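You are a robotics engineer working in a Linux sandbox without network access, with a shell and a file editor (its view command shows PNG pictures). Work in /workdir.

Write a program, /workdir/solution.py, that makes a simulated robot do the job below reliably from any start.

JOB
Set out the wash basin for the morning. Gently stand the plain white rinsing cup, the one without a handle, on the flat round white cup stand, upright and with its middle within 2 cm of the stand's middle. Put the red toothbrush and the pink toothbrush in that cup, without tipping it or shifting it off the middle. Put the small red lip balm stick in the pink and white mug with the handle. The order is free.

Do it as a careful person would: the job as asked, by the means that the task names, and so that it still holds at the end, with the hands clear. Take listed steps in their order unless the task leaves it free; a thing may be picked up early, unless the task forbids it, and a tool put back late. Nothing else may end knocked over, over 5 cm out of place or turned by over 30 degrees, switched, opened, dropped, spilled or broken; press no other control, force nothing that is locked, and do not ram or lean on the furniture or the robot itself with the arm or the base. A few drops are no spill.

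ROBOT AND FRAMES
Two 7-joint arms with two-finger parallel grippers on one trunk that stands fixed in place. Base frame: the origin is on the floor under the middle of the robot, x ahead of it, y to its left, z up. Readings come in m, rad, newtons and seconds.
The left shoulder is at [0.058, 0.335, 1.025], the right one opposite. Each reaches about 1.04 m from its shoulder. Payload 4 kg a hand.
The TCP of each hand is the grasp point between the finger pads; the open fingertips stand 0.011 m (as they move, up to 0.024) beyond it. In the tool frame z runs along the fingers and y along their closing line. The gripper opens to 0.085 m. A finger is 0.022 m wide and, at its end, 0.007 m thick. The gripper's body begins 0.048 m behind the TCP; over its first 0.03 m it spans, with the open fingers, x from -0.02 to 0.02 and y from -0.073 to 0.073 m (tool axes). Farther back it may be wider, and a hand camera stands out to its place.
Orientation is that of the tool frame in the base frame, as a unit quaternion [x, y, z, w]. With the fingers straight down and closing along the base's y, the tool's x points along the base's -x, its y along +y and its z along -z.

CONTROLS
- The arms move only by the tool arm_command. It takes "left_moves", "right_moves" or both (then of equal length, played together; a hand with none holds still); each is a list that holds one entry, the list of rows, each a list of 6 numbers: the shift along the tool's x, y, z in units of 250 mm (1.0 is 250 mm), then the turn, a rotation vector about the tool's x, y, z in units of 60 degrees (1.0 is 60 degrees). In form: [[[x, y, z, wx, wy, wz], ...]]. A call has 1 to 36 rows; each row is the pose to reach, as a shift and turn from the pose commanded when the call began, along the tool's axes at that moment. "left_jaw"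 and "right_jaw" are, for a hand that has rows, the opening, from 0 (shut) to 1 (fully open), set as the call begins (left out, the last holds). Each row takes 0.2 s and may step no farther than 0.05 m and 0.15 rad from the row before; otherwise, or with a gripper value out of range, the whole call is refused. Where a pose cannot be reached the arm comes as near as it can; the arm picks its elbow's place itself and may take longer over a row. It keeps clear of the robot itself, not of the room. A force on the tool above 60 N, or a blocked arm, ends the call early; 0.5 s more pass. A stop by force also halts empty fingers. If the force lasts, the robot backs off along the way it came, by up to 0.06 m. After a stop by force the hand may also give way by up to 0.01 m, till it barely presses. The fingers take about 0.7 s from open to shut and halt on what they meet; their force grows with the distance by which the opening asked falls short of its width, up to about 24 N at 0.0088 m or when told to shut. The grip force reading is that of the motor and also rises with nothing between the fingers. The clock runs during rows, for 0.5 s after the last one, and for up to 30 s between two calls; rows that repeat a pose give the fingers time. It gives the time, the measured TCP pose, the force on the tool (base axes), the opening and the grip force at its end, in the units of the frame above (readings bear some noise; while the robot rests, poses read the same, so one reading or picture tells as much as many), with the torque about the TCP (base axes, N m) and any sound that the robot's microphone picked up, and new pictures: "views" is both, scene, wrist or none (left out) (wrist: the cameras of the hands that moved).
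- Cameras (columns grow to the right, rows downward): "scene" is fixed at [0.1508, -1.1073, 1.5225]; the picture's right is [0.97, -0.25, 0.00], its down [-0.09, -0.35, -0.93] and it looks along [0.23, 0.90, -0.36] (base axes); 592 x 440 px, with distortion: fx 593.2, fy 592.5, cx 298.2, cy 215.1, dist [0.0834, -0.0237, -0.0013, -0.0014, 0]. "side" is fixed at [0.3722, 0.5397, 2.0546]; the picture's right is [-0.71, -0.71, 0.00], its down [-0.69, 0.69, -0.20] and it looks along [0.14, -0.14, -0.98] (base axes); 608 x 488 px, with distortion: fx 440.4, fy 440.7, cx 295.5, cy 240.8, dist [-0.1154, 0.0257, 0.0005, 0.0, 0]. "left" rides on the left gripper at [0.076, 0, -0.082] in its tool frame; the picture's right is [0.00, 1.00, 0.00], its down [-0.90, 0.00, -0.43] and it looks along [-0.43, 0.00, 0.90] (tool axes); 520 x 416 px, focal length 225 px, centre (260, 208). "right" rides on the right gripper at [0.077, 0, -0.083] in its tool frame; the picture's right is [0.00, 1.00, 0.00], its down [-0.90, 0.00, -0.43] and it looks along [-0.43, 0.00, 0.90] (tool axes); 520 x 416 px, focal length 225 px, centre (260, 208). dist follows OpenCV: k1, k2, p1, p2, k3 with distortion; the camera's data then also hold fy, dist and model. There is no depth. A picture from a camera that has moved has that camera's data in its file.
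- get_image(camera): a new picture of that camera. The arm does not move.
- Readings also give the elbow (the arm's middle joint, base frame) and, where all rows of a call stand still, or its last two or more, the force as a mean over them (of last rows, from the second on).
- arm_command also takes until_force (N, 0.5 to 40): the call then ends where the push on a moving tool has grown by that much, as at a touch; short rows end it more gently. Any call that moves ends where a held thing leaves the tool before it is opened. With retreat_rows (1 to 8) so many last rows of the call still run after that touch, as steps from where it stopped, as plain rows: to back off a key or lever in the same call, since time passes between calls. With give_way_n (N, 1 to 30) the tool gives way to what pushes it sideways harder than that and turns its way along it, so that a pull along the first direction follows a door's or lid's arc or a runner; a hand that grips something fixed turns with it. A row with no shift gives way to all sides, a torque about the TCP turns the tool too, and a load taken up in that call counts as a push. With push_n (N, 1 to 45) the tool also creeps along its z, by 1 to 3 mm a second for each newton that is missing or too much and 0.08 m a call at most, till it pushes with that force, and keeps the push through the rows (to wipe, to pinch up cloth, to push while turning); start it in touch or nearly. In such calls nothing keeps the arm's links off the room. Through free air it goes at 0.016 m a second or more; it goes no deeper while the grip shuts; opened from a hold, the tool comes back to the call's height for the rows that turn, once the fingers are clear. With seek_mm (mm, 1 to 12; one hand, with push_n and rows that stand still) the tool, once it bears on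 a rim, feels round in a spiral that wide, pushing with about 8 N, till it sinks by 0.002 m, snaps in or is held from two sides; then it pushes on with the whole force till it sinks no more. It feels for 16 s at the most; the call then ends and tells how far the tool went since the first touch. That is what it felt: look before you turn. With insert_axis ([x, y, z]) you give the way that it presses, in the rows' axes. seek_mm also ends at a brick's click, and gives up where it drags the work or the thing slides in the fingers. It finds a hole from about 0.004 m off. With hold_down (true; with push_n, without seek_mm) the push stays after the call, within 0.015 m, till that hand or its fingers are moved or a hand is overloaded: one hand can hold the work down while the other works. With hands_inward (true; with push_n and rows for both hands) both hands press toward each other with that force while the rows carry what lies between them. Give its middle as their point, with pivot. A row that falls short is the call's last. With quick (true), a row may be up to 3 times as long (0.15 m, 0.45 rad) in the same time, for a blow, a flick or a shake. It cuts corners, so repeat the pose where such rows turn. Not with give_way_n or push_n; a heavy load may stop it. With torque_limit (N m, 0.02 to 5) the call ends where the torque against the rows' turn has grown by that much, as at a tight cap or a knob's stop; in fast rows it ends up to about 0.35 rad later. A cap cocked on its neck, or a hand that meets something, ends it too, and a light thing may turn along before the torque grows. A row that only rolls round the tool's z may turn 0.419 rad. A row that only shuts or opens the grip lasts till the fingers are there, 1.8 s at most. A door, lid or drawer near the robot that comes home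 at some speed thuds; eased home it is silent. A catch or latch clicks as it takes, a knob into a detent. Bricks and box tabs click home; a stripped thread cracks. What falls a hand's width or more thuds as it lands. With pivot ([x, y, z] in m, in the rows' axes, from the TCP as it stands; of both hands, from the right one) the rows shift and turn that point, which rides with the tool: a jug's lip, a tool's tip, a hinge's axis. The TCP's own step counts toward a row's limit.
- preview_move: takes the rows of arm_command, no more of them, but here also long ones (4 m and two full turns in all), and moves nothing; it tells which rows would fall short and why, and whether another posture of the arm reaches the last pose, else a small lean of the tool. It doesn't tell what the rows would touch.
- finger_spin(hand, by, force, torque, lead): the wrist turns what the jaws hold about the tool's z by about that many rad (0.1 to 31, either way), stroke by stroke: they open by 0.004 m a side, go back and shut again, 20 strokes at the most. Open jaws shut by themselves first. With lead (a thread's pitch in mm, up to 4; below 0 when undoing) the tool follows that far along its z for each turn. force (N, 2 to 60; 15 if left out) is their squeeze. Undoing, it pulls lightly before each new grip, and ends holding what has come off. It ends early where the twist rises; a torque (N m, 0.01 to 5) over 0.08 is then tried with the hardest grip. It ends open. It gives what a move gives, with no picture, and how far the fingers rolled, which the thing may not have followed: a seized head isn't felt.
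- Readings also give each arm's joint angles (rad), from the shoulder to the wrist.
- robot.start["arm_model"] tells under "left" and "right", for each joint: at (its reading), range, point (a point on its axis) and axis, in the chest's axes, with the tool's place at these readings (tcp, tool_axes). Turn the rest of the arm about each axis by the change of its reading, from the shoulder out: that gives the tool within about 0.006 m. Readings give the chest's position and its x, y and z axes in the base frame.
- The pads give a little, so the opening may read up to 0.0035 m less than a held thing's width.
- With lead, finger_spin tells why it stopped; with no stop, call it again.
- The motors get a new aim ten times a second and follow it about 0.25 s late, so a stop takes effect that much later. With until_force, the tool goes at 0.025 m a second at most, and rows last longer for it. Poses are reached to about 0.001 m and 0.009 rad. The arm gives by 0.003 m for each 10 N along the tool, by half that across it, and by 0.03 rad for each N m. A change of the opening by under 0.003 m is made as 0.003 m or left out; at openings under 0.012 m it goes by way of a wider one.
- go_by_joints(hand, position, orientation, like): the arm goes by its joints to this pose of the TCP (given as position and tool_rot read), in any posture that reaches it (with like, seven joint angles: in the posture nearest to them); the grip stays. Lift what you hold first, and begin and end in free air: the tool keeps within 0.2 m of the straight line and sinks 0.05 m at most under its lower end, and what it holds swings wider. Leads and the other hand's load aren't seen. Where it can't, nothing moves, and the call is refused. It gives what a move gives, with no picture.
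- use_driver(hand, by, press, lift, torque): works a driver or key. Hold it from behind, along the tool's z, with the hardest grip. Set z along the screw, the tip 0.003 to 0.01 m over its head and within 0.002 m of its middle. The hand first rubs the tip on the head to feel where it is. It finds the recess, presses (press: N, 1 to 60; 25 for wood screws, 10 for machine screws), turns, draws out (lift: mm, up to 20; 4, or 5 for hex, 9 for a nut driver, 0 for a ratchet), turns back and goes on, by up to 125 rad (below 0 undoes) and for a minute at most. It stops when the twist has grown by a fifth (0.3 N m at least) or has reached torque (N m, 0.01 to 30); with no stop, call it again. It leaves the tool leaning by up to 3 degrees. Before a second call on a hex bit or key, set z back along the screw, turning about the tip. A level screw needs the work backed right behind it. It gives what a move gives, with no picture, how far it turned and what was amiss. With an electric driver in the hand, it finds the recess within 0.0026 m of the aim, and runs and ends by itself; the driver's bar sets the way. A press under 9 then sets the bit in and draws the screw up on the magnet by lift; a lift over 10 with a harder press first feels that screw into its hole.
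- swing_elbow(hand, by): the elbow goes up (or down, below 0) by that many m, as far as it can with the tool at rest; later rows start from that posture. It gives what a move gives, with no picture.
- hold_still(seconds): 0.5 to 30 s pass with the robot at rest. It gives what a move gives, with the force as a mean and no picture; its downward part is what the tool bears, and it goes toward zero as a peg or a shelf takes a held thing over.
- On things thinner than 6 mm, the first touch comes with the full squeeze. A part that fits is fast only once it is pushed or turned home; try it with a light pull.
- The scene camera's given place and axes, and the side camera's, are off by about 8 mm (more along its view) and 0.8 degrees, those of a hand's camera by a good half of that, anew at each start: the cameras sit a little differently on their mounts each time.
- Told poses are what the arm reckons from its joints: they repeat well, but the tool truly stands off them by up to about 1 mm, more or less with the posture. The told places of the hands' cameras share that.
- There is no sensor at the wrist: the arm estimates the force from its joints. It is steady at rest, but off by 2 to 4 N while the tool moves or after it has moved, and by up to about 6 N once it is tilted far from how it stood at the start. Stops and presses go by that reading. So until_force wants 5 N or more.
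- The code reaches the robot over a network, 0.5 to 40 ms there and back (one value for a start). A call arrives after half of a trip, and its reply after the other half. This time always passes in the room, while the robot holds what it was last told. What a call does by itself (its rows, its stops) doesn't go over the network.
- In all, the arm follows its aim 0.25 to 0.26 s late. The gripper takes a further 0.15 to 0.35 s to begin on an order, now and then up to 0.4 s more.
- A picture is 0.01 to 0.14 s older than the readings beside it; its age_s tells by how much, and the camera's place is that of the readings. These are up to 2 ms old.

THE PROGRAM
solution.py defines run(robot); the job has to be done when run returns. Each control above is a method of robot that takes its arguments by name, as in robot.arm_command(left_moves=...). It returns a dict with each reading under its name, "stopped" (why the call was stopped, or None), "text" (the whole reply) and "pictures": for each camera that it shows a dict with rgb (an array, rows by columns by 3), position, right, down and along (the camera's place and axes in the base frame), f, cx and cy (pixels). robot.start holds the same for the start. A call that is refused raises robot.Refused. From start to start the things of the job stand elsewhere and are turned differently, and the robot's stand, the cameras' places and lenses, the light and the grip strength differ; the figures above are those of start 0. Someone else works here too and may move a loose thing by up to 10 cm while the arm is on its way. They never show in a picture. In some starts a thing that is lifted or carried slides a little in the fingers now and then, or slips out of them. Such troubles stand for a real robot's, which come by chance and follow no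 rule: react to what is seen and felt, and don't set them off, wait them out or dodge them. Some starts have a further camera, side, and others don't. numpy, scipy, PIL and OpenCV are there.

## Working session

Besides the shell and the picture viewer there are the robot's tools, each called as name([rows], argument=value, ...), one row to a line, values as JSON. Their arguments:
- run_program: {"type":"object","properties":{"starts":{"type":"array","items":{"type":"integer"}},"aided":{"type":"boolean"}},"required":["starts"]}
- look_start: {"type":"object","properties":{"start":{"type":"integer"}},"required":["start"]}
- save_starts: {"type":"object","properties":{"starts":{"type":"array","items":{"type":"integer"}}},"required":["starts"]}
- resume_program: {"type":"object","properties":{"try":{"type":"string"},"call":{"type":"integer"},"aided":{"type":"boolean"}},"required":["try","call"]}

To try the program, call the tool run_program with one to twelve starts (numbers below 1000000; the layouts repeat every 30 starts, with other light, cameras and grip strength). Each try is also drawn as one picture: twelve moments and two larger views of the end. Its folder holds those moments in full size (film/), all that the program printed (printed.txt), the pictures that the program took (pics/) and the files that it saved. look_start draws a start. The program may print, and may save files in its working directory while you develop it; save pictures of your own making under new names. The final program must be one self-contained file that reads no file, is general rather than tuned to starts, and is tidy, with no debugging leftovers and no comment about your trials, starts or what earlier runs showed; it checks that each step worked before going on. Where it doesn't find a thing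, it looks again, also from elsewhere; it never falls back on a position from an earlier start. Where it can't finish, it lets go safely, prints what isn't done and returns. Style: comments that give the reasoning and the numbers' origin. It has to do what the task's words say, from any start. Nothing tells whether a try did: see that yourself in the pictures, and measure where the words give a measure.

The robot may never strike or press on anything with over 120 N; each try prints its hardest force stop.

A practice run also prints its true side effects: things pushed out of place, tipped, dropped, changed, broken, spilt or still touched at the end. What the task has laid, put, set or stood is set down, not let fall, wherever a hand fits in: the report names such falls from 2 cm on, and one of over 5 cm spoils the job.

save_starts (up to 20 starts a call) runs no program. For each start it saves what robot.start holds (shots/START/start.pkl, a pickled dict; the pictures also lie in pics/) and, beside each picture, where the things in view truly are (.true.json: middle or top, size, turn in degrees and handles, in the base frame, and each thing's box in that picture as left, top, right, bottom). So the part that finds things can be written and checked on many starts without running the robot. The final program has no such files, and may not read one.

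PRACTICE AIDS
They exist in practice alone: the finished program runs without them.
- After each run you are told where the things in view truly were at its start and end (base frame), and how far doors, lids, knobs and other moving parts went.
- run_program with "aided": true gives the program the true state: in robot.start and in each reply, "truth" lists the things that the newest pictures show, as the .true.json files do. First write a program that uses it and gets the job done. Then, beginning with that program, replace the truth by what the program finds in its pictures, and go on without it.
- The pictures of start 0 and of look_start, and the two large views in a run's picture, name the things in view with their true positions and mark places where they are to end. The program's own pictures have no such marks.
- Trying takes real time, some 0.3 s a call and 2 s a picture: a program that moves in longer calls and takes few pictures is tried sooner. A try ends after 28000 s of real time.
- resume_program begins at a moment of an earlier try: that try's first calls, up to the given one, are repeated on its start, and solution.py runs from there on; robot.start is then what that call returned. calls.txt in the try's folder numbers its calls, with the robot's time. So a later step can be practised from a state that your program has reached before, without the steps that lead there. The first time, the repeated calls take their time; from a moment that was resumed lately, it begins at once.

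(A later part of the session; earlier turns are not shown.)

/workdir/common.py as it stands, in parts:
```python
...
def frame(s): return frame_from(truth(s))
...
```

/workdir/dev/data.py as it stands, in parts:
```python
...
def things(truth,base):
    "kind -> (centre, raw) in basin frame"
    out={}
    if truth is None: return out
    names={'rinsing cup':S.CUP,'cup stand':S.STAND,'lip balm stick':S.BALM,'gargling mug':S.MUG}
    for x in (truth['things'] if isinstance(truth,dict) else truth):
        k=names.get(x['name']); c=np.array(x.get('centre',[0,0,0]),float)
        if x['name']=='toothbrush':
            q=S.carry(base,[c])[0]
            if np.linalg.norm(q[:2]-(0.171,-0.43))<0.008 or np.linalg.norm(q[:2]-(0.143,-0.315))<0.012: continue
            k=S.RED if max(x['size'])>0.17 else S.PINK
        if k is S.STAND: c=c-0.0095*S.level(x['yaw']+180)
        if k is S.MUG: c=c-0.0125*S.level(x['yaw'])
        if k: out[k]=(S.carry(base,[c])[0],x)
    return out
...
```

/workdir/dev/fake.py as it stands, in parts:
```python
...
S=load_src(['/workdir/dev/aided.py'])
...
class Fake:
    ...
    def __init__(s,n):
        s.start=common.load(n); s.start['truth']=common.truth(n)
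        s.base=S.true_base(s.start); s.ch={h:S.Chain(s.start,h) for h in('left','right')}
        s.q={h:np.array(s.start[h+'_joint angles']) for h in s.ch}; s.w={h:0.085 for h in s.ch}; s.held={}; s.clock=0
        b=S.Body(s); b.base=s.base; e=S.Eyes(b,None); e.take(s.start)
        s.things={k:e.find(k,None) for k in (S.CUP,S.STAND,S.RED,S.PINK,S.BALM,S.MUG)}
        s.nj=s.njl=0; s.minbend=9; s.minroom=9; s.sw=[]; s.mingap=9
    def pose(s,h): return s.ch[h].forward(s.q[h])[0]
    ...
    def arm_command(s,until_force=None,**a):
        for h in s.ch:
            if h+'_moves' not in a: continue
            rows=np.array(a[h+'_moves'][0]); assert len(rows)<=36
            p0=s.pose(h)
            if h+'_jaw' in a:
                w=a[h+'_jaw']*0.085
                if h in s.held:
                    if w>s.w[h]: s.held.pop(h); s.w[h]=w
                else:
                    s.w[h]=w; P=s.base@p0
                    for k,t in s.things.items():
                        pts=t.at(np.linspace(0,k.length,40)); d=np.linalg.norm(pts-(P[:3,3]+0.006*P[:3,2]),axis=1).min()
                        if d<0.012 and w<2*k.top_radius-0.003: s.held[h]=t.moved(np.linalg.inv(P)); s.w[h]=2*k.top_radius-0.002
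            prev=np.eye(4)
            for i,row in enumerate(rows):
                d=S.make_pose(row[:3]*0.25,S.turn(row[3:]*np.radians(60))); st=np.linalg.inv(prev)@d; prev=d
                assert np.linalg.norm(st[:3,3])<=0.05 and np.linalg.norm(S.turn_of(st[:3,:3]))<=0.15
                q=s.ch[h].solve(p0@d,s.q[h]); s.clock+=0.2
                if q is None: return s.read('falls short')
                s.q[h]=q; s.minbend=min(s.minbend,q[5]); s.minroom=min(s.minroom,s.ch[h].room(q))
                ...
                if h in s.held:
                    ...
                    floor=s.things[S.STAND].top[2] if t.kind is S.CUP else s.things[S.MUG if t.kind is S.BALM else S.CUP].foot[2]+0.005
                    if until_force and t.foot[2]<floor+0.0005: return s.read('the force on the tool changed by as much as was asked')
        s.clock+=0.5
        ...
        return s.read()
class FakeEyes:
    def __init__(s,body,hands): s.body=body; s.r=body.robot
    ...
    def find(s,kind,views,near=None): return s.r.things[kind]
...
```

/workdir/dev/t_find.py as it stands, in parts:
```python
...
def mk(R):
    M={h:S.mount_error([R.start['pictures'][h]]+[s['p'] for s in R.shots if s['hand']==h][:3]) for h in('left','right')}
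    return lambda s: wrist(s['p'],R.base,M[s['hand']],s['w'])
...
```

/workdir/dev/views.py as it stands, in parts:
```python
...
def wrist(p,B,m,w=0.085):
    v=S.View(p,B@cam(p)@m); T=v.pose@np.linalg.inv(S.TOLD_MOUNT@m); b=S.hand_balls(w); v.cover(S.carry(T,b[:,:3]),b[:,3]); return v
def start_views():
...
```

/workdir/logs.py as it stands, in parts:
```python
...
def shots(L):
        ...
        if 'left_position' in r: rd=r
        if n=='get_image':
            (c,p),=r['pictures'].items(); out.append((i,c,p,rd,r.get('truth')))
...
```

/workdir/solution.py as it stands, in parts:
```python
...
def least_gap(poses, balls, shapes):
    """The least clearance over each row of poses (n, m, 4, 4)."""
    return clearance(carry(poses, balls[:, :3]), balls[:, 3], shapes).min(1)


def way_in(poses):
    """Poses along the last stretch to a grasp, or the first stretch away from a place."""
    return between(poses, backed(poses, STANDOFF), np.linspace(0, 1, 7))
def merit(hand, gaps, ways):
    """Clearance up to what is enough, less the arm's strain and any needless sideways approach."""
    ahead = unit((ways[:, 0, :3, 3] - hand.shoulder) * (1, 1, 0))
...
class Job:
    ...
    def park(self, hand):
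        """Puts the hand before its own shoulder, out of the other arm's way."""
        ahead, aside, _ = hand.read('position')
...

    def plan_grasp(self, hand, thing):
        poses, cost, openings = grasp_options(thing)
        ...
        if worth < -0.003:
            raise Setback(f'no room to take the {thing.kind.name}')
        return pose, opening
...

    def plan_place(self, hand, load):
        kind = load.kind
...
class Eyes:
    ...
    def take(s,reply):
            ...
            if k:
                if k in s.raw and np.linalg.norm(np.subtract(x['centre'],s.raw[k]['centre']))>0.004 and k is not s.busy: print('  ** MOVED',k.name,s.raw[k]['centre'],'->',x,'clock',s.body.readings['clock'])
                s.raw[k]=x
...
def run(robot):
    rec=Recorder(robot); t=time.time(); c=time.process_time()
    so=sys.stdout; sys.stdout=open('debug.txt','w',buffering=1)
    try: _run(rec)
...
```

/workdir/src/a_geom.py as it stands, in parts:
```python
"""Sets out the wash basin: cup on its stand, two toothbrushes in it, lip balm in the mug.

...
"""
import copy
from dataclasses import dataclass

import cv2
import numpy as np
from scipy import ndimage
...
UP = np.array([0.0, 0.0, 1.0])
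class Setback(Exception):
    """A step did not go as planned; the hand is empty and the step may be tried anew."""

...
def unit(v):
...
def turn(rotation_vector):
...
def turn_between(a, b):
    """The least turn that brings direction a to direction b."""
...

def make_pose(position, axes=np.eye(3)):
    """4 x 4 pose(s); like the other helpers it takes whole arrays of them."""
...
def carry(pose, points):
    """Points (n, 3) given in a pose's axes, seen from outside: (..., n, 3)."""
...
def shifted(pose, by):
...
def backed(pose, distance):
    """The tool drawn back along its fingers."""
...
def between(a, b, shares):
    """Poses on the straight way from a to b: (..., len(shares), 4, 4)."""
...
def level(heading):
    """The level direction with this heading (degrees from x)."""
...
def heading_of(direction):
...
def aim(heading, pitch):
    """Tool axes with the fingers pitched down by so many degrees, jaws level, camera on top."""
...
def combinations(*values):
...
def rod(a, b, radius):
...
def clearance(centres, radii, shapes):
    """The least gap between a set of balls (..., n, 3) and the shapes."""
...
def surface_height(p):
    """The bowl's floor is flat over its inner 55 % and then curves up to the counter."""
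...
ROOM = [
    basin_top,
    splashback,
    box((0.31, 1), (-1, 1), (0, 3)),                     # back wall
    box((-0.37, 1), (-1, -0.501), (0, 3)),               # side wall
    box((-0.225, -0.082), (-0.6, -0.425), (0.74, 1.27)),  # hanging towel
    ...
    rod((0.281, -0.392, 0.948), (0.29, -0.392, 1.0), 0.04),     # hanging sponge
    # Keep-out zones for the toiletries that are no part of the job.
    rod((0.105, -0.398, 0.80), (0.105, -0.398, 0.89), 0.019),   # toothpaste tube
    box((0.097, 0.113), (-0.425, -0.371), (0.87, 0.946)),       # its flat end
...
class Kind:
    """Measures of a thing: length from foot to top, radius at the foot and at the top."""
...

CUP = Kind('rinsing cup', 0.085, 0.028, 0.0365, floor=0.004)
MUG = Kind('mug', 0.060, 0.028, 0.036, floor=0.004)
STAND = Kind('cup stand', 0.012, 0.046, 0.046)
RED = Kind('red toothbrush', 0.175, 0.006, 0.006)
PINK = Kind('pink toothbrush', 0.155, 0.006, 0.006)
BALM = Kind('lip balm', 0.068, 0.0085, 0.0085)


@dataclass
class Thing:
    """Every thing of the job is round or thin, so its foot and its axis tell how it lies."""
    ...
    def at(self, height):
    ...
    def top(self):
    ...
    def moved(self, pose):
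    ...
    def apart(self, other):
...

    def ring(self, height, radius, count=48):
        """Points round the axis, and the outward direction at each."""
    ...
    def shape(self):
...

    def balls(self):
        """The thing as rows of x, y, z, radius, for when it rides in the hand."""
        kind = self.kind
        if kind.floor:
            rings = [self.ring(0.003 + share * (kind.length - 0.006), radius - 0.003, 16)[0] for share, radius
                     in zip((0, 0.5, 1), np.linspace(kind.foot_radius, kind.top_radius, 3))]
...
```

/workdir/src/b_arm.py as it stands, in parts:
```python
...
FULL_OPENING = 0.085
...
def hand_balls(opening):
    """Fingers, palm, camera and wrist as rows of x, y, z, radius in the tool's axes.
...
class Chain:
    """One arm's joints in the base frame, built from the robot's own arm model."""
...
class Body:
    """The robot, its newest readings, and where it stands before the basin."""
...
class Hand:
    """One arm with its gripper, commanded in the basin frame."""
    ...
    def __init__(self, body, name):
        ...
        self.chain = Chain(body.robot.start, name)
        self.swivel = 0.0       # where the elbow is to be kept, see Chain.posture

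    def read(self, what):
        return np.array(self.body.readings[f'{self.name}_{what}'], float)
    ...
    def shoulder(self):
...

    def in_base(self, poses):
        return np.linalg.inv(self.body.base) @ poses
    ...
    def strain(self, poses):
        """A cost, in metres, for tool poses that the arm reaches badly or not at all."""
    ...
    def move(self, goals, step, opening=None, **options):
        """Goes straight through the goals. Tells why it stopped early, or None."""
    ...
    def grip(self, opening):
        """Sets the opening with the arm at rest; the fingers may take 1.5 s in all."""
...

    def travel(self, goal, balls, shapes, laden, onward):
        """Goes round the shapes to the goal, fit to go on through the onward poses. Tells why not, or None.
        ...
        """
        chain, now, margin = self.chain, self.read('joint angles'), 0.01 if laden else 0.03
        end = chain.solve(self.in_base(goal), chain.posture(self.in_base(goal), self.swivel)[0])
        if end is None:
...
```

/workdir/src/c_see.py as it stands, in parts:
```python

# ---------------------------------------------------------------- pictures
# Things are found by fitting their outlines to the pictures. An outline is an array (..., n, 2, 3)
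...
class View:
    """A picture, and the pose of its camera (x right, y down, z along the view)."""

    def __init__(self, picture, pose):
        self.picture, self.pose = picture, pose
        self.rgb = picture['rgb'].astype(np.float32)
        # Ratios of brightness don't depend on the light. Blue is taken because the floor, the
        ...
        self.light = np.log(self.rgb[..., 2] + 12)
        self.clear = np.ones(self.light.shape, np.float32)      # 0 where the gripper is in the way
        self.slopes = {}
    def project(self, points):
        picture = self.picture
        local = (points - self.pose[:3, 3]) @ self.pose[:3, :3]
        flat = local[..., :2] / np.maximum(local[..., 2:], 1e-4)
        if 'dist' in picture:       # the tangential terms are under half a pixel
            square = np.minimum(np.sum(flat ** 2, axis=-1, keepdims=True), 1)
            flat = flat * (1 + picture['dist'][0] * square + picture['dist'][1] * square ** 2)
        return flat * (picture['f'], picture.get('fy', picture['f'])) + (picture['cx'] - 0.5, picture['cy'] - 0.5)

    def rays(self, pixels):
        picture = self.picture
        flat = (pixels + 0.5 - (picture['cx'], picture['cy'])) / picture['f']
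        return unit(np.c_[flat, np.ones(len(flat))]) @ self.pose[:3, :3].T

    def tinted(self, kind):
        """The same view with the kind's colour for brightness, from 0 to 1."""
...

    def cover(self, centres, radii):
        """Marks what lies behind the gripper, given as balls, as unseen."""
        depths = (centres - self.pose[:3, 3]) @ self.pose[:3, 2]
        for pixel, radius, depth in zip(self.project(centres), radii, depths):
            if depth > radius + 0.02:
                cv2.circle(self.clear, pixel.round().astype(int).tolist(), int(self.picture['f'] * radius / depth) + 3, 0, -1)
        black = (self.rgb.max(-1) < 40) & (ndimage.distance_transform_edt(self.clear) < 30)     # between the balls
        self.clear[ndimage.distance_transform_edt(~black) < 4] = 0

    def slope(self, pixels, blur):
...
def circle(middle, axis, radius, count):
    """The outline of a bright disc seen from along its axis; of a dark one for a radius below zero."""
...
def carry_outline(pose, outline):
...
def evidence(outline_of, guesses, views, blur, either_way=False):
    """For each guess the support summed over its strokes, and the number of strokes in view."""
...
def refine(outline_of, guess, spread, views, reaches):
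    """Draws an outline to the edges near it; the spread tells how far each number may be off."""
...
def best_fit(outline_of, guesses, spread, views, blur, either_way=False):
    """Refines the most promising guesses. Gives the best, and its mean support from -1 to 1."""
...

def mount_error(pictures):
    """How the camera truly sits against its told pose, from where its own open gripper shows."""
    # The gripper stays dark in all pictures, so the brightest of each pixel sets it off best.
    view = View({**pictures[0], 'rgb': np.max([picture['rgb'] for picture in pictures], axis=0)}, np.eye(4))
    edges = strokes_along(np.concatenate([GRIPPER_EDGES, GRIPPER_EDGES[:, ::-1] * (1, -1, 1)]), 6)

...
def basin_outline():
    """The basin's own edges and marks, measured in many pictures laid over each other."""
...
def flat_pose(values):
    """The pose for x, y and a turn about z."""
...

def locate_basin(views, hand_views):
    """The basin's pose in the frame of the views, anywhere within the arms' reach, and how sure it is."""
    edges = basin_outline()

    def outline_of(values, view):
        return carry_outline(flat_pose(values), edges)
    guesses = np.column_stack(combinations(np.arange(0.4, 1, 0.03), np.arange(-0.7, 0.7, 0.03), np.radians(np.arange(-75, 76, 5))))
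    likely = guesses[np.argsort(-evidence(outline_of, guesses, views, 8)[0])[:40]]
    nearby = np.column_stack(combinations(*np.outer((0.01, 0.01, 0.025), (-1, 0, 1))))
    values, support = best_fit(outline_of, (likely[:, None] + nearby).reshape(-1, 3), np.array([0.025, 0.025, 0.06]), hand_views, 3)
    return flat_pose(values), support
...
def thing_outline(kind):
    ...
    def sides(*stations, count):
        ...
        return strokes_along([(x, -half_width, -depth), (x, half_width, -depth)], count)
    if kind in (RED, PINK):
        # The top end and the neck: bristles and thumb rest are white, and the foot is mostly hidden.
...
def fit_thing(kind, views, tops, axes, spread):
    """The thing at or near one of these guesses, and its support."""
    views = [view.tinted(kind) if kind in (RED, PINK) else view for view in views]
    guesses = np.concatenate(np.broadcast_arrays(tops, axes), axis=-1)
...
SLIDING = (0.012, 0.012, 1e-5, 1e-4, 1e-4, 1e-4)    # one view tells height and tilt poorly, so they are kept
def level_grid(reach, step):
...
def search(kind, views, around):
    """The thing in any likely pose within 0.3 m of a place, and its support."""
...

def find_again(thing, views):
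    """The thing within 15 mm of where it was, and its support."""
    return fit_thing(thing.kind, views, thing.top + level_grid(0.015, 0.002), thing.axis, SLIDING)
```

```bash
cd /workdir && mkdir -p old && cp -r src old/src_1 && python3 - <<'E'
import re
def sub(f,a,b):
    s=open(f).read(); assert s.count(a)==1,(f,a,s.count(a)); open(f,'w').write(s.replace(a,b))
g='src/a_geom.py'
sub(g,"import copy\nfrom dataclasses import dataclass\n","import copy\nfrom collections import Counter\nfrom contextlib import suppress\nfrom dataclasses import dataclass, replace\n")
sub(g,'"""A step did not go as planned; the hand is empty and the step may be tried anew."""','"""A step did not go as planned and may be tried anew."""')
sub(g,"""    # Keep-out zones for the toiletries that are no part of the job.
""","""    rod((0.079, -0.352, 0.79), (0.079, -0.352, 0.82), 0.017),   # the two toothbrush holders
    rod((0.144, -0.285, 0.79), (0.144, -0.285, 0.833), 0.02),
    # Keep-out zones for the toiletries that are no part of the job.
""")
sub(g,"""BALM = Kind('lip balm', 0.068, 0.0085, 0.0085)
""","""BALM = Kind('lip balm', 0.068, 0.0085, 0.0085)
BRUSHES = (RED, PINK)
""")
sub(g,"""    def ring(self, height""","""    def holds(self, other):
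        \"\"\"Whether the other thing's lower part, 45 mm from its foot, is within this vessel.\"\"\"
        offset = other.at(0.045) - self.foot
        height = offset @ self.axis
        return 0 < height < self.kind.length and np.linalg.norm(offset - height * self.axis) < self.kind.top_radius - 0.004

    def ring(self, height""")
b='src/b_arm.py'
sub(b,"""see Chain.posture
""","""see Chain.posture
        self.load = None        # the thing in hand, in the tool's axes
""")
sub(b,"""    def in_base(self, poses):""","""    def balls(self):
        balls = hand_balls(self.opening)
        return np.vstack([balls, self.load.balls()]) if self.load else balls

    def in_base(self, poses):""")
sub(b,"def travel(self, goal, balls, shapes, laden, onward):","def travel(self, goal, shapes, onward):")
sub(b,"""        chain, now, margin = self.chain, self.read('joint angles'), 0.01 if laden else 0.03
""","""        chain, now, balls, laden = self.chain, self.read('joint angles'), self.balls(), self.load is not None
        margin = 0.01 if laden else 0.03        # a load is kept low, so that it wouldn't fall far
""")
c='src/c_see.py'
sub(c,"""        picture = self.picture
        local = (points - self.pose[:3, 3]) @ self.pose[:3, :3]
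        flat = local[..., :2] / np.maximum(local[..., 2:], 1e-4)
        if 'dist' in picture:       # the tangential terms are under half a pixel
            square = np.minimum(np.sum(flat ** 2, axis=-1, keepdims=True), 1)
            flat = flat * (1 + picture['dist'][0] * square + picture['dist'][1] * square ** 2)
        return flat * (picture['f'], picture.get('fy', picture['f'])) + (picture['cx'] - 0.5, picture['cy'] - 0.5)

    def rays(self, pixels):
        picture = self.picture
        flat = (pixels + 0.5 - (picture['cx'], picture['cy'])) / picture['f']
        return unit(np.c_[flat, np.ones(len(flat))]) @ self.pose[:3, :3].T
""","""        local = (points - self.pose[:3, 3]) @ self.pose[:3, :3]
        return local[..., :2] / np.maximum(local[..., 2:], 1e-4) * self.focus + self.centre

    def rays(self, pixels):
        return unit(np.c_[pixels - self.centre, np.full(len(pixels), self.focus)]) @ self.pose[:3, :3].T
""")
sub(c,"""        self.picture, self.pose = picture, pose
""","""        self.pose, self.focus, self.centre = pose, picture['f'], np.array([picture['cx'], picture['cy']]) - 0.5
""")
sub(c,"# 0 where the gripper is in the way","# 0 where something known is in the way")
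sub(c,"""    def cover(self, centres, radii):
        \"\"\"Marks what lies behind the gripper, given as balls, as unseen.\"\"\"
        depths = (centres - self.pose[:3, 3]) @ self.pose[:3, 2]
        for pixel, radius, depth in zip(self.project(centres), radii, depths):
            if depth > radius + 0.02:
                cv2.circle(self.clear, pixel.round().astype(int).tolist(), int(self.picture['f'] * radius / depth) + 3, 0, -1)
        black = (self.rgb.max(-1) < 40) & (ndimage.distance_transform_edt(self.clear) < 30)     # between the balls
        self.clear[ndimage.distance_transform_edt(~black) < 4] = 0
""","""    def cover_gripper(self, centres, radii):
        \"\"\"Marks what lies behind the gripper, given as balls, as unseen.\"\"\"
        depths = (centres - self.pose[:3, 3]) @ self.pose[:3, 2]
        for pixel, radius, depth in zip(self.project(centres), radii, depths):
            if depth > radius + 0.02:
                cv2.circle(self.clear, pixel.round().astype(int).tolist(), int(self.focus * radius / depth) + 3, 0, -1)
        black = (self.rgb.max(-1) < 40) & (ndimage.distance_transform_edt(self.clear) < 30)     # between the balls
        self.clear[ndimage.distance_transform_edt(~black) < 4] = 0

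    def area(self, points):
        \"\"\"1 within the points' outline in the picture, else 0.\"\"\"
        hull = cv2.convexHull(np.clip(self.project(points), -999, 1999).round().astype(np.int32))
        return cv2.fillConvexPoly(np.zeros_like(self.clear), hull, 1)

    def without(self, thing):
        \"\"\"The same view with a thing that has been found marked as unseen.\"\"\"
        kind, view = thing.kind, copy.copy(self)
        ends = [thing.ring(0, kind.foot_radius + 0.002)[0], thing.ring(kind.length, kind.top_radius + 0.002)[0]]
        view.clear = self.clear * (1 - self.area(np.vstack(ends)))
        return view
""")
sub(c,"""def mount_error(pictures):
    \"\"\"How the camera truly sits against its told pose, from where its own open gripper shows.\"\"\"
    # The gripper stays dark in all pictures, so the brightest of each pixel sets it off best.
    view = View({**pictures[0], 'rgb': np.max([picture['rgb'] for picture in pictures], axis=0)}, np.eye(4))
""","""def mount_error(picture):
    \"\"\"How the camera truly sits against its told pose, from where its own open gripper shows.\"\"\"
    view = View(picture, np.eye(4))
""")
sub(c,"""def locate_basin(views, hand_views):
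    \"\"\"The basin's pose in the frame of the views, anywhere within the arms' reach, and how sure it is.\"\"\"
    edges = basin_outline()

    def outline_of(values, view):
        return carry_outline(flat_pose(values), edges)
    guesses""","""def basin_outline_of(values, view):
    return carry_outline(flat_pose(values), basin_outline())


def locate_basin(views):
    \"\"\"The basin's pose in the frame of the views, anywhere within the arms' reach, and its support.\"\"\"
    guesses""")
sub(c,"evidence(outline_of, guesses, views, 8)","evidence(basin_outline_of, guesses, views, 8)")
sub(c,"best_fit(outline_of, (likely[:, None] + nearby).reshape(-1, 3), np.array([0.025, 0.025, 0.06]), hand_views, 3)","best_fit(basin_outline_of, (likely[:, None] + nearby).reshape(-1, 3), np.array([0.025, 0.025, 0.06]), views, 3)")
s=open(c).read().replace("in (RED, PINK):","in BRUSHES:").replace("in (RED, PINK) else","in BRUSHES else"); open(c,'w').write(s)
s=open(c).read(); i=s.index("def find_again")
s=s[:i]+'''def find_again(thing, views):
    """The thing within 15 mm of where it was, and its support."""
    return fit_thing(thing.kind, views, thing.top + level_grid(0.015, 0.002), thing.axis, SLIDING)


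def settled(thing, views, stand):
    """A thing that is nearly upright on what bears it is quite so, which fixes its place better."""
    kind, rest = thing.kind, surface_height(thing.foot)
    if kind in BRUSHES:
        rest = thing.top[2] - kind.length       # a holder's floor can't be seen
    elif kind is CUP and stand and np.linalg.norm((thing.foot - stand.foot)[:2]) < STAND.top_radius:
        rest = stand.top[2]
    if thing.tilt > (7 if kind in BRUSHES else 30) or abs(thing.foot[2] - rest) > 0.018:
        return thing
    return find_again(Thing(kind, np.r_[thing.top[:2], rest], UP), views)[0]


def red_within(mug, views):
    """The most red pixels that a view shows through the mug's mouth; the mug itself is white inside."""
    mouth = mug.ring(MUG.length, MUG.top_radius - 0.005)[0]
    return max(np.sum(view.area(mouth) * view.clear * view.tinted(BALM).light > 0.3) for view in views)


# Half-way between the support of a true outline and the best that anything else gets.
SURE = {CUP: 0.25, MUG: 0.25, STAND: 0.45, RED: 0.45, PINK: 0.45, BALM: 0.4}


def find_things(kinds, views, around):
    """Those of the kinds that the views show. Each may hide a part of the ones after it."""
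    found = {}
    for kind in kinds:
        if kind is BALM and MUG in found and red_within(found[MUG][0], views) > 12:
            return {MUG: settled(*found[MUG], None), BALM: Thing(BALM, found[MUG][0].at(MUG.floor), UP)}
        thing, support = search(kind, views, around)
        if support > SURE[kind]:
            found[kind] = thing, views
            views = views if kind is MUG else [view.without(thing) for view in views]
    stand = settled(*found[STAND], None) if STAND in found else None
    return {kind: settled(*sighting, stand) for kind, sighting in found.items()}


class Eyes:
    """Takes the hand cameras' pictures and places them in the basin frame."""

    def __init__(self, body, hands):
        pictures = body.robot.start['pictures']
        self.body = body
        self.errors = {hand: mount_error(pictures[hand.name]) for hand in hands}
        self.first_views = [self.view(hand, pictures[hand.name]) for hand in hands]

    def view(self, hand, picture):
        axes = Rotation.from_matrix(np.array([picture[name] for name in ('right', 'down', 'along')]).T).as_matrix()
        view = View(picture, self.body.base @ make_pose(picture['position'], axes) @ self.errors[hand])
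        balls = hand.balls()
        view.cover_gripper(carry(hand.pose, balls[:, :3]), balls[:, 3])
        return view

    def look(self, hand):
        return self.view(hand, self.body.robot.get_image(camera=hand.name)['pictures'][hand.name])

    def set_basin(self, pose, views):
        """Makes this pose the origin from now on, for the first views and these too."""
        self.body.base = np.linalg.inv(pose) @ self.body.base
        for view in self.first_views + views:
            view.pose = np.linalg.inv(pose) @ view.pose

    def align(self, views):
        """Fits the basin anew with nearer views, which brings it to about 3 mm in their part of it."""
        values = refine(basin_outline_of, np.zeros(3), np.array([0.01, 0.01, 0.02]), self.first_views + views, (6, 3, 2))
        self.set_basin(flat_pose(values), views)
'''
open(c,'w').write(s)
E
cat > src/d_job.py <<'E'


# ---------------------------------------------------------------- choosing grasps and places

STANDOFF = 0.09         # from here the hand camera sees all of a thing, clear of the fingers
ENOUGH = 0.014          # more clearance than this is worth nothing to a plan


def least_gap(poses, balls, shapes):
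    """The least clearance over each row of poses (n, m, 4, 4)."""
    return clearance(carry(poses, balls[:, :3]), balls[:, 3], shapes).min(1)


def way_in(poses):
    """Poses along the last stretch to a grasp, or the first stretch away from a place."""
    return between(poses, backed(poses, STANDOFF), np.linspace(0, 1, 7))


def merit(hand, gaps, ways):
    """Clearance up to what is enough, less the arm's strain and any needless sideways approach."""
    ahead = unit((ways[:, 0, :3, 3] - hand.shoulder) * (1, 1, 0))
    askew = np.abs(np.sum(ahead * ways[:, 0, :3, 1], axis=-1))
    return np.minimum(gaps, ENOUGH) - hand.strain(ways).max(1) - 0.001 * askew


def grasp_options(thing):
    """Tool poses that take a thing across its axis, a cost for each, and the openings to come with."""
    kind = thing.kind
    if kind is CUP:
        # Round the body just under the rim: the cup widens upward, so it hangs safely there.
        below, depth, pitches, openings = 0.022, 0.0, (45, 35, 55, 25), (FULL_OPENING,)
    elif kind is BALM:
        # By the cap and with the fingertips, so that they can follow it into the mug; from much
        # steeper the camera would see the cap alone.
        below, depth, pitches, openings = 0.009, 0.013, (35, 28, 42, 50), (0.05, 0.034)
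    else:
        # By the neck, under the 25 mm head and near the fingertips, which then stay over the cup's rim.
        below, depth, pitches, openings = 0.039, 0.010, (28, 20, 38, 48), (0.04, 0.024)
    heading, pitch = combinations(np.arange(-180, 180, 5), pitches)
    poses = backed(make_pose(thing.at(kind.length - below), turn_between(UP, thing.axis) @ aim(heading, pitch)), depth)
    return poses, 0.00005 * np.abs(pitch - pitches[0]), openings


def lift_for(kind):
    """Cup: over the 12 mm stand. Brush: out of its 45 mm holder. Balm: just off the counter."""
    return UP * {CUP: 0.026, BALM: 0.015}.get(kind, 0.068)


def release_opening(hand):
    """Little room is needed, and little is there beside the balm in the mug."""
    return {CUP: FULL_OPENING, BALM: 0.027}.get(hand.load.kind, hand.opening + 0.014)


def place_options(load, target, crowded):
    """Tool poses with the load over its target, and with it as it is let go."""
    spin, side = combinations(np.arange(0, 360, 10), np.arange(0, 360, 15) if load.kind in BRUSHES else 0)
    way, depth = level(side), target.kind.length - target.kind.floor
    if load.kind is CUP:
        entry, foot, lean = target.top + 0.014 * UP, target.top, 0
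    elif load.kind is BALM:
        entry, foot, lean = target.top + 0.02 * UP, target.top - (depth - 0.002) * UP, 0
    elif crowded:
        # The second brush goes down by the wall, beside the first.
        entry, foot, lean = target.top + 0.025 * UP + 0.018 * way, target.top - (depth - 0.004) * UP + 0.014 * way, 5
    else:
        # The first leans across the cup much as it will lie by itself, which leaves room on both sides.
        entry, foot, lean = target.top + 0.025 * UP, target.top - (depth - 0.004) * UP - 0.010 * way, 20
    upright = turn(np.radians(spin)[:, None] * UP) @ turn_between(load.axis, UP)
    half, whole = (turn(np.radians(share * lean) * np.cross(UP, way)) @ upright for share in (0.5, 1))
    return make_pose(entry - half @ load.foot, half), make_pose(foot - whole @ load.foot, whole)


# ---------------------------------------------------------------- the job

@dataclass(frozen=True)
class Spot:
    """A part of the basin to look at, and the way the fingers point at it (degrees)."""
    middle: tuple
    heading: float
    pitch: float
    distance: float


RIGHT_END = Spot((0.03, -0.36, 0.86), -52, 35, 0.24)
LEFT_END = Spot((0.07, 0.37, 0.82), 17, 35, 0.28)
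BOWL = Spot((0.0, 0.0, 0.72), 0, 55, 0.32)

TARGETS = {CUP: STAND, RED: CUP, PINK: CUP, BALM: MUG}      # the cup is moved while it is still empty
ERRANDS = ((RED, PINK, CUP, STAND), (MUG, BALM))            # things that are looked for together
MOST_TRIES = 6


class Job:
    def __init__(self, robot):
        self.body = Body(robot)
        self.hands = [Hand(self.body, name) for name in ('left', 'right')]
        self.eyes = Eyes(self.body, self.hands)
        self.things = {}            # where each kind was seen last
        self.lost = set()           # kinds that were looked for everywhere in vain
        self.tries = Counter()

    # -------- moving about

    def shapes(self, kind=None):
        """All that is in the way, but for this kind and what it holds."""
        taken = self.things.get(kind)
        return ROOM + [thing.shape() for thing in self.things.values()
                       if thing is not taken and not (taken and kind.floor and taken.holds(thing))]

    def travel(self, hand, goal, onward=()):
        shapes = self.shapes(hand.load.kind if hand.load else None)
        shapes += [shape for other in self.hands if other is not hand for shape in other.shapes()]
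        shapes.append(rod(*carry(self.body.base, [(0, 0, 0), (0, 0, 1.2)]), 0.1))      # the robot's trunk
        self.check(hand, hand.travel(goal, shapes, onward))

    def check(self, hand, stopped):
        """Raises if a move ended early, or if the fingers have shut on nothing (the thinnest thing has 10 mm)."""
        if hand.load and hand.opening < 0.004:
            raise Setback(f'the {hand.load.kind.name} is not in the hand')
        if stopped:
            raise Setback(stopped)

    def park(self, hand):
        """Puts the hand before its own shoulder, out of the other arm's way."""
        ahead, aside, _ = hand.read('position')
        if ahead > 0.55 or aside / hand.chain.points[1, 1] < 0.9:
            hand.swivel = 0.0
            self.travel(hand, self.body.base @ make_pose(hand.chain.points[1] + (0.38, 0, 0.11), aim(0, 90)))

    def turn_to(self, place):
        """Gives the hand that is nearer to this place, with the other out of its way.

        With the elbow up, the forearm slopes much as the fingers must, and the wrist goes through
        its straight pose, where it flips. So for the far end the elbow is swung out over the bowl.
        """
        hand, other = sorted(self.hands, key=lambda hand: np.linalg.norm(hand.shoulder - place))
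        self.park(other)
        hand.swivel = np.radians(50) * np.sign(hand.shoulder[1]) * (place[1] * hand.shoulder[1] < -0.03)
        return hand

    # -------- looking

    def find_basin(self):
        """Sets the basin frame. Where the first pictures don't show it, the hands roll in place to look round."""
        for roll in (0.8, -1.6, 0):
            pose, support = locate_basin(self.eyes.first_views)
            if support > 0.3:       # the true outline gets 0.4 to 0.7
                return self.eyes.set_basin(pose, [])
            for hand in self.hands if roll else ():
                hand.move([hand.pose @ make_pose((0, 0, 0), turn(roll * UP))], Hand.FREE)
                self.eyes.first_views.append(self.eyes.look(hand))
        raise Setback('the basin is not to be seen')

    def view_pose(self, hand, spot, swing):
        """A clear pose from which the fingers point at the spot, about as asked but swung to one side."""
        aside, down, back = combinations(np.arange(-30, 31, 10), np.arange(-20, 21, 10), (0, 0.04, -0.04))
        poses = backed(make_pose(spot.middle, aim(spot.heading + swing + aside, spot.pitch + down)), (spot.distance + back)[:, None])
        gaps = least_gap(poses[:, None], np.vstack([hand_balls(FULL_OPENING), hand.balls()]), self.shapes())
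        worth = (np.minimum(gaps, 0.035) - hand.strain(poses)
                 - 0.0002 * np.abs(aside) - 0.00015 * np.abs(down) - 0.05 * np.abs(back))
        return poses[np.argmax(worth)]

    def survey(self, hand, spot):
        """Views of a spot from three sides, 25 degrees apart."""
        views = []
        for swing in (25, -25, 0):
            with suppress(Setback):
                self.travel(hand, self.view_pose(hand, spot, swing))
                if not hand.load and hand.opening < FULL_OPENING - 0.004:
                    hand.grip(FULL_OPENING)
            views.append(self.eyes.look(hand))
        return views

    def spots(self, kinds):
        """Where to look, in turn: the errand's end of the counter, again from higher up, then the rest."""
        home, other = (LEFT_END, RIGHT_END) if MUG in kinds else (RIGHT_END, LEFT_END)
        spots = [home, replace(home, pitch=home.pitch + 20), BOWL, other]
        if MUG in kinds and MUG in self.things:     # at this pitch the camera sees into the mug
            spots.insert(0, replace(home, middle=self.things[MUG].middle, pitch=45, distance=0.22))
        return spots

    def locate(self, kinds, hand=None):
        """Brings these kinds up to date, looking at one spot after the other till all are found."""
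        found = {}
        for spot in self.spots(kinds):
            views = self.survey(hand or self.turn_to(spot.middle), spot)
            if not any(kind in self.things for kind in kinds):
                self.eyes.align(views)
            found = {**find_things(kinds, views, np.array(spot.middle)), **found}
            self.things.update(found)
            if set(kinds) <= set(found) | self.lost:
                break
        for kind in set(kinds) - set(found):
            self.things.pop(kind, None)
            self.lost.add(kind)

    def look_again(self, hand, kind):
        """How far the thing is from where it was thought to be; None if it isn't within 8 mm of there."""
        thing = self.things[kind]
        views = [self.eyes.look(hand)]
        seen, support = find_again(thing, views)
        if support < SURE[kind] / 2 or seen.apart(thing) > 0.008:
            return None
        self.things[kind] = seen
        return seen.foot - thing.foot

    # -------- taking and placing

    def plan_grasp(self, hand, thing):
        poses, cost, openings = grasp_options(thing)
        keep = hand.strain(poses) < 0.04
        poses, cost, plans = poses[keep], cost[keep], []
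        if not keep.any():
            raise Setback(f'the {thing.kind.name} is out of reach')
        ways = np.concatenate([way_in(poses), between(poses, shifted(poses, 0.06 * UP), [0.3, 0.6, 1])], axis=1)
        others = ROOM + [other.shape() for other in self.things.values() if other is not thing]
        for rank, opening in enumerate(openings):
            balls = hand_balls(opening)
            gaps = least_gap(ways, balls, others)
            gaps[least_gap(ways[:, :7], balls, [thing.shape()]) < 0.002] = -1
            if MUG in self.things:      # its handle stands out by 25 mm, on whichever side
                handle = rod(self.things[MUG].foot, self.things[MUG].at(0.02), MUG.top_radius + 0.025)
                gaps = np.minimum(gaps, np.maximum(least_gap(ways, balls, [handle]), 0.003))
            worth = merit(hand, gaps, ways) - cost - 0.002 * rank
            plans.append((worth.max(), poses[np.argmax(worth)], opening))
        worth, pose, opening = max(plans, key=lambda plan: plan[0])
        if worth < -0.003:
            raise Setback(f'no room to take the {thing.kind.name}')
        return pose, opening

    def pick(self, hand, kind):
        """Shuts the fingers on the thing, looking twice on the way in, as it may have been moved."""
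        grasp, opening = self.plan_grasp(hand, self.things[kind])
        self.travel(hand, backed(grasp, STANDOFF), onward=[grasp, shifted(grasp, lift_for(kind))])
        for distance, next_distance in ((STANDOFF, STANDOFF / 2), (STANDOFF / 2, 0)):
            shift = self.look_again(hand, kind)
            if shift is None:
                hand.move([backed(grasp, STANDOFF)], Hand.LADEN)
                raise Setback(f'the {kind.name} is no longer where it was')
            grasp = shifted(grasp, shift)
            if next_distance:
                hand.move([backed(grasp, next_distance)], Hand.LADEN, opening)
                hand.grip(opening) if abs(hand.opening - opening) > 0.004 else None
        hand.move([backed(grasp, STANDOFF / 2 - 0.008), grasp], Hand.NEAR, until_force=8)
        if np.linalg.norm((hand.pose - grasp)[:3, 3]) > 0.006:
            hand.move([backed(grasp, STANDOFF)], Hand.NEAR)
            raise Setback(f'something is in the way to the {kind.name}')
        hand.grip(0)
        load = self.things[kind].moved(np.linalg.inv(hand.pose))
        hand.load = Thing(kind, load.foot * (1, 0, 1), unit(load.axis * (1, 0, 1)))     # the pads centre it

    def plan_place(self, hand):
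        load, target = hand.load, self.things[TARGETS[hand.load.kind]]
        within = [thing for kind, thing in self.things.items() if kind in BRUSHES and kind is not load.kind and target.holds(thing)]
        entry, final = place_options(load, target, bool(within))
        keep = (hand.strain(entry) < 0.04) & (hand.strain(final) < 0.04)
        entry, final, shapes = entry[keep], final[keep], self.shapes(load.kind)
        if not keep.any():
            raise Setback(f'the {target.kind.name} is out of reach')
        down, away = between(entry, final, np.linspace(0, 1, 6)), way_in(final)
        gaps = np.minimum(least_gap(down, hand_balls(hand.opening), shapes), least_gap(away, hand_balls(release_opening(hand)), shapes))
        worth = merit(hand, gaps, np.concatenate([away, down], axis=1))
        if load.kind in BRUSHES:
            # Clear of the other brush and of the room, and leaning away from the fingers, so that it falls free of them.
            worth += np.minimum(least_gap(down, load.balls(), ROOM + [thing.shape() for thing in within]), 0.008)
            worth += 0.004 * np.sum(unit(final[:, :3, :3] @ load.axis * (1, 1, 0)) * final[:, :3, 2], axis=-1)
        best = np.argmax(worth)
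        return entry[best], final[best]

    def bring_over(self, hand):
        """Carries the load over its target. Gives the pose in which to let it go."""
        target = TARGETS[hand.load.kind]
        for _ in range(3):
            entry, final = self.plan_place(hand)
            self.travel(hand, entry, onward=[final, backed(final, STANDOFF)])
            # Stand and cup are hidden by the hand and its load; the mug's rim shows round the fingers.
            shift = self.look_again(hand, target) if target is MUG else np.zeros(3)
            if shift is not None:
                self.check(hand, hand.move([shifted(entry, shift)], Hand.NEAR))
                return shifted(final, shift)
            self.locate((target,), hand)
            if target not in self.things:
                break
        raise Setback(f'the {target.name} is not to be found')

    def lower(self, hand, final):
        """Brings the load down to a pose, or till it bears on something; the last 10 mm at 7 mm a second."""
        share = 1 - 0.01 / max(np.linalg.norm((final - hand.pose)[:3, 3]), 0.01)
        stopped = hand.move(between(hand.pose, final, [share]), Hand.NEAR, until_force=6)
        if not stopped:
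            hand.move([shifted(final, -0.002 * UP)], Hand.TOUCHING, until_force=5)
        if (hand.pose - final)[2, 3] > 0.02 and hand.opening > 0.004:
            raise Setback(f'the {hand.load.kind.name} met something on its way down')

    def let_go(self, hand):
        self.things[hand.load.kind] = hand.load.moved(hand.pose)
        hand.grip(release_opening(hand))
        hand.load = None
        hand.move([backed(hand.pose, STANDOFF)], Hand.NEAR)

    def transfer(self, kind):
        hand = self.turn_to(self.things[TARGETS[kind]].foot)
        self.pick(hand, kind)
        taken = hand.pose
        lifted = shifted(taken, lift_for(kind))
        try:
            self.check(hand, None)
            self.check(hand, hand.move([lifted], Hand.NEAR))
            self.lower(hand, self.bring_over(hand))
        except Setback:
            if hand.opening > 0.004:        # still held: it goes back to where it stood
                with suppress(Setback):
                    hand.move([shifted(hand.pose, 0.02 * UP)], Hand.NEAR)
                    self.travel(hand, lifted)
                    self.lower(hand, taken)
            raise
        finally:
            self.let_go(hand)

    # -------- the whole

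    def in_place(self, kind):
        thing, target = self.things.get(kind), self.things.get(TARGETS[kind])
        if not (thing and target):
            return False
        if kind is CUP:     # 20 mm are allowed; the rest is kept for the error of the pictures
            return thing.tilt < 8 and np.linalg.norm(thing.foot - target.top) < 0.013
        return target.holds(thing)

    def can_try(self, kind):
        target = self.things.get(TARGETS[kind])
        return kind in self.things and target and target.tilt < 15 and self.tries[kind] < MOST_TRIES

    def see_to(self, errand):
        """Looks and acts in turn till a look shows nothing more to do. Tells whether it did anything."""
        busy = False
        while True:
            self.locate(errand)
            due = [kind for kind in TARGETS if kind in errand and not self.in_place(kind) and self.can_try(kind)]
            if not due:
                return busy
            busy = True
            self.tries[due[0]] += 1
            try:
                self.transfer(due[0])
            except Setback as why:
                print(f'Setback with the {due[0].name}: {why}')

    def run(self):
        """Works at the two ends in turn; it ends once one is found in order after work at the other."""
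        self.find_basin()
        for number in range(6):
            if not self.see_to(ERRANDS[number % 2]) and number:
                break


def run(robot):
    job = Job(robot)
    try:
        job.run()
    except Setback as why:
        print(f'Stopped: {why}')
    for kind, target in TARGETS.items():
        if not job.in_place(kind):
            print(f'Not done: the {kind.name} is not {"on" if kind is CUP else "in"} the {target.name}.')
E
cat > dev/rec.py <<'E'


import pickle, time, traceback, sys
def true_things(reply):
    th=reply.get('truth'); return [] if th is None else th['things'] if isinstance(th,dict) else th
def true_base(start):
    r=[x for x in true_things(start) if x['name']=='toothbrush' and x['size'][2]>0.17][0]
    R=turn(np.radians(r['yaw']-10)*UP)
    t=np.array(list(r['centre'][:2])+[0])-R@np.array([0.0805,-0.3555,0])
    return np.linalg.inv(make_pose(t,R))
G={'raw':{},'job':None}
def mm(v): return '('+' '.join('%.1f'%(1000*x) for x in v)+')'
def take(reply):
    job=G['job']
    if job is None or not true_things(reply): return
    names={'rinsing cup':CUP,'cup stand':STAND,'lip balm stick':BALM,'gargling mug':MUG}
    for x in true_things(reply):
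        k=names.get(x['name'])
        if x['name']=='toothbrush':
            c=carry(job.body.base,[x['centre']])[0]
            if np.linalg.norm(c[:2]-(0.171,-0.43))<0.015 or np.linalg.norm(c[:2]-(0.143,-0.315))<0.016: continue
            k=RED if max(x['size'])>0.17 else PINK
        if k:
            old=G['raw'].get(k)
            if old and np.linalg.norm(np.subtract(x['centre'],old['centre']))>0.005 and k is not G.get('busy'): print('  ** MOVED',k.name,mm(np.subtract(x['centre'],old['centre'])),'tilt',x['tilt'],'busy',G.get('busy') and G['busy'].name,'clock',job.body.readings['clock'])
            G['raw'][k]=x
    if not any(h.load for h in job.hands): G['busy']=None
def off(t):
    x=G['raw'].get(t.kind)
    if not x: return ''
    c=np.array(x['centre'],float)
    if t.kind is STAND: c=c-0.0095*level(x['yaw']+180)
    if t.kind is MUG: c=c-0.0125*level(x['yaw'])
    return 'err %s true tilt %s'%(mm(t.middle-carry(G['job'].body.base,[c])[0]),x['tilt'])
class Recorder:
    def __init__(s,robot): s.r=robot; s.start=robot.start; s.Refused=robot.Refused; s.log=[('start',{},robot.start)]; G['rec']=s
    def __getattr__(s,name):
        def call(**a):
            r=getattr(s.r,name)(**a); s.log.append((name,a,r))
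            if r.get('stopped'): print('   %s call'%('--' if 'changed by as much' in r['stopped'] else '!!'),len(s.log)-1,r['stopped'])
            for k in r:
                if 'sound' in k or 'heard' in k: print('   !! call',len(s.log)-1,k,r[k])
            if name=='get_image': take(r)
            return r
        return call
def wrap(owner,name,after):
    f=owner[name] if isinstance(owner,dict) else getattr(owner,name)
    def g(*a,**k):
        r=f(*a,**k); after(r,*a); return r
    owner.__setitem__(name,g) if isinstance(owner,dict) else setattr(owner,name,g)
def N(): return '#%d'%(len(G['rec'].log)-1)
def show(t): return '%s %s t%.0f %s'%(t.kind.name,mm(t.middle),t.tilt,off(t))
def hp(p): return 'heading %.0f pitch %.0f'%(heading_of(p[:3,2]),np.degrees(np.arcsin(-p[2,2])))
def peek(hand,what):
    G['busy']=hand.load.kind
    if true_things(G['rec'].start):
        G['rec'].get_image(camera=hand.name); print('   ',N(),what,show(hand.load.moved(hand.pose)),'w',hand.opening)
wrap(globals(),'search',lambda r,k,*a:print('    search %s s%.2f'%(k.name,r[1]),show(r[0]) if r[0] else ''))
wrap(globals(),'red_within',lambda r,*a:print('    red within',r))
wrap(globals(),'locate_basin',lambda r,*a:print('  basin s%.2f'%r[1]))
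wrap(globals(),'find_things',lambda r,*a:[print('  found',N(),show(t)) for t in r.values()])
_fa=find_again
def find_again(t,v):
    r=_fa(t,v)
    if len(v)==1: print('  again',N(),'s%.2f'%r[1],'shift',mm(r[0].foot-t.foot),show(r[0]))
    return r
wrap(Job,'__init__',lambda r,job,*a:G.update(job=job))
wrap(Eyes,'align',lambda r,e,*a:true_things(G['rec'].start) and print('  map off',[mm((carry(e.body.base@np.linalg.inv(true_base(G['rec'].start)),[p])[0]-p)[:2]) for p in ((0.08,-0.36,0.85),(0.08,0.4,0.85))]))
wrap(Job,'plan_grasp',lambda r,job,h,t:print('  grasp',t.kind.name,h.name,hp(r[0]),'opening',r[1],'gap %.4f'%least_gap(way_in(r[0][None]),hand_balls(r[1]),job.shapes(t.kind))[0]))
wrap(Job,'plan_place',lambda r,job,h:print('  place',hp(r[1]),'lean to %.0f'%heading_of(r[1][:3,:3]@h.load.axis),'gap %.4f'%least_gap(way_in(r[1][None]),hand_balls(release_opening(h)),job.shapes(h.load.kind))[0]))
wrap(Job,'pick',lambda r,job,h,k:peek(h,'gripped'))
wrap(Job,'bring_over',lambda r,job,h:peek(h,'over'))
wrap(Job,'lower',lambda r,job,h,f:(print('    lowered to',mm((h.pose-f)[:3,3]),h.read('force')),peek(h,'down')))
wrap(Hand,'travel',lambda r,h,*a:r and print('   !! travel',N(),r))
_run=run
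def run(robot):
    rec=Recorder(robot); t=time.time(); c=time.process_time()
    so=sys.stdout; sys.stdout=open('debug.txt','w',buffering=1)
    try: _run(rec)
    except Exception: traceback.print_exc(file=sys.stdout); print('CRASH')
    finally:
        sys.stdout=so; print(''.join(l[:130].strip()+'\n' for l in open('debug.txt') if not l.startswith(' ') or '!!' in l or '**' in l)[-900:],end='')
        out=[]
        for n,a,r in rec.log:
            r=dict(r); r['pictures']={k:{**p,'rgb':cv2.imencode('.png',p['rgb'])[1]} for k,p in r.get('pictures',{}).items()}; out.append((n,a,r))
        pickle.dump(out,open('log.pkl','wb')); print('real s',round(time.time()-t),'cpu s',round(time.process_time()-c))
E
cat > dev/aided.py <<'E'


def true_things(reply):
    th=reply['truth']; return th['things'] if isinstance(th,dict) else th
def true_base(start):
    r=[x for x in true_things(start) if x['name']=='toothbrush' and x['size'][2]>0.17][0]
    R=turn(np.radians(r['yaw']-10)*UP)
    t=np.array(list(r['centre'][:2])+[0])-R@np.array([0.0805,-0.3555,0])
    return np.linalg.inv(make_pose(t,R))
E
python3 - <<'E'
import re
s=open('/workdir/dev/fake.py').read()
s=s.replace("""        b=S.Body(s); b.base=s.base; e=S.Eyes(b,None); e.take(s.start)
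        s.things={k:e.find(k,None) for k in (S.CUP,S.STAND,S.RED,S.PINK,S.BALM,S.MUG)}
""","""        import data; s.things={k:S.Thing(k,c-S.UP*k.length/2,S.UP) for k,(c,x) in data.things(s.start['truth'],s.base).items()}
""")
i=s.index('class FakeEyes')
s=s[:i]+'''def install(f):
    class FakeEyes:
        def __init__(s,body,hands): s.body=body; s.first_views=[]
        def set_basin(s,*a): s.body.base=f.base
        def align(s,v): pass
        def look(s,hand): return None
    S.Eyes=FakeEyes; S.locate_basin=lambda v:(None,1); S.find_things=lambda kinds,v,a:{k:f.things[k] for k in kinds}; S.find_again=lambda t,v:(f.things[t.kind],1)
def main():
    pg,pp,tr=S.Job.plan_grasp,S.Job.plan_place,S.Hand.travel
    def hp(p): return 'heading %.0f pitch %.0f'%(S.heading_of(p[:3,2]),np.degrees(np.arcsin(-p[2,2])))
    def g(job,h,t):
        r=pg(job,h,t); print('  grasp',t.kind.name,h.name,hp(r[0]),'opening',r[1],'gap %.4f'%S.least_gap(S.way_in(r[0][None]),S.hand_balls(r[1]),job.shapes(t.kind))[0]); return r
    def p(job,h):
        r=pp(job,h); print('  place',hp(r[1]),'lean to %.0f'%S.heading_of(r[1][:3,:3]@h.load.axis),'gap %.4f'%S.least_gap(S.way_in(r[1][None]),S.hand_balls(S.release_opening(h)),job.shapes(h.load.kind))[0]); return r
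    def t(h,goal,*a):
        r=tr(h,goal,*a)
        if r: print('travel',r,h.pose[:3,3].round(3),goal[:3,3].round(3))
        return r
    S.Job.plan_grasp,S.Job.plan_place,S.Hand.travel=g,p,t
    for n in map(int,sys.argv[2:]):
        f=Fake(n); install(f); out=io.StringIO(); t0=time.time()
        with contextlib.redirect_stdout(out): S.run(f)
        L=out.getvalue().splitlines()
        print(n,'clock %.0f room %.2f gap %.3f cpu %.0f joints %d laden %d'%(f.clock,f.minroom,f.mingap,time.time()-t0,f.nj,f.njl),[l for l in L if l[0]!=' '],flush=True)
        if sys.argv[1]=='1': print('\\n'.join(L))
if __name__=='__main__':
    sys.modules['fake']=sys.modules['__main__']; main()
'''
open('/workdir/dev/fake.py','w').write(s)
s=open('/workdir/dev/views.py').read().replace('v.cover(','v.cover_gripper('); open('/workdir/dev/views.py','w').write(s)
s=open('/workdir/dev/t_find.py').read().replace("S.mount_error([R.start['pictures'][h]]+[s['p'] for s in R.shots if s['hand']==h][:3])","S.mount_error(R.start['pictures'][h])"); open('/workdir/dev/t_find.py','w').write(s)
E
cat dev/all.sh; python3 dev/fake.py 1 0 10
```

```text
cd /workdir; (python3 dev/fake.py ${1:-0} $(seq 0 14) > /tmp/f1.txt &  python3 dev/fake.py ${1:-0} $(seq 15 31) > /tmp/f2.txt; wait); cat /tmp/f1.txt /tmp/f2.txt
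0 clock 194 room 0.16 gap 0.006 cpu 10 joints 22 laden 0 []
  grasp rinsing cup left heading -55 pitch 45 opening 0.085 gap 0.0350
  place heading -60 pitch 45 lean to 133 gap 0.0214
  grasp red toothbrush left heading -50 pitch 28 opening 0.04 gap 0.0186
  place heading -56 pitch 46 lean to -30 gap 0.0184
  grasp pink toothbrush left heading -55 pitch 20 opening 0.04 gap 0.0069
  place heading -68 pitch 22 lean to -135 gap 0.0136
  grasp lip balm left heading 55 pitch 35 opening 0.05 gap 0.0234
  place heading 50 pitch 35 lean to 48 gap 0.0062
10 clock 201 room 0.22 gap 0.006 cpu 11 joints 24 laden 12 []
  grasp rinsing cup right heading -55 pitch 45 opening 0.085 gap 0.0071
  place heading -0 pitch 45 lean to 180 gap 0.0152
  grasp red toothbrush right heading -30 pitch 28 opening 0.04 gap 0.0151
  place heading -43 pitch 48 lean to -30 gap 0.0346
  grasp pink toothbrush right heading -75 pitch 20 opening 0.024 gap 0.0112
  place heading -68 pitch 22 lean to -135 gap 0.0136
  grasp lip balm left heading 10 pitch 35 opening 0.05 gap 0.0291
  place heading 10 pitch 35 lean to -155 gap 0.0062
```

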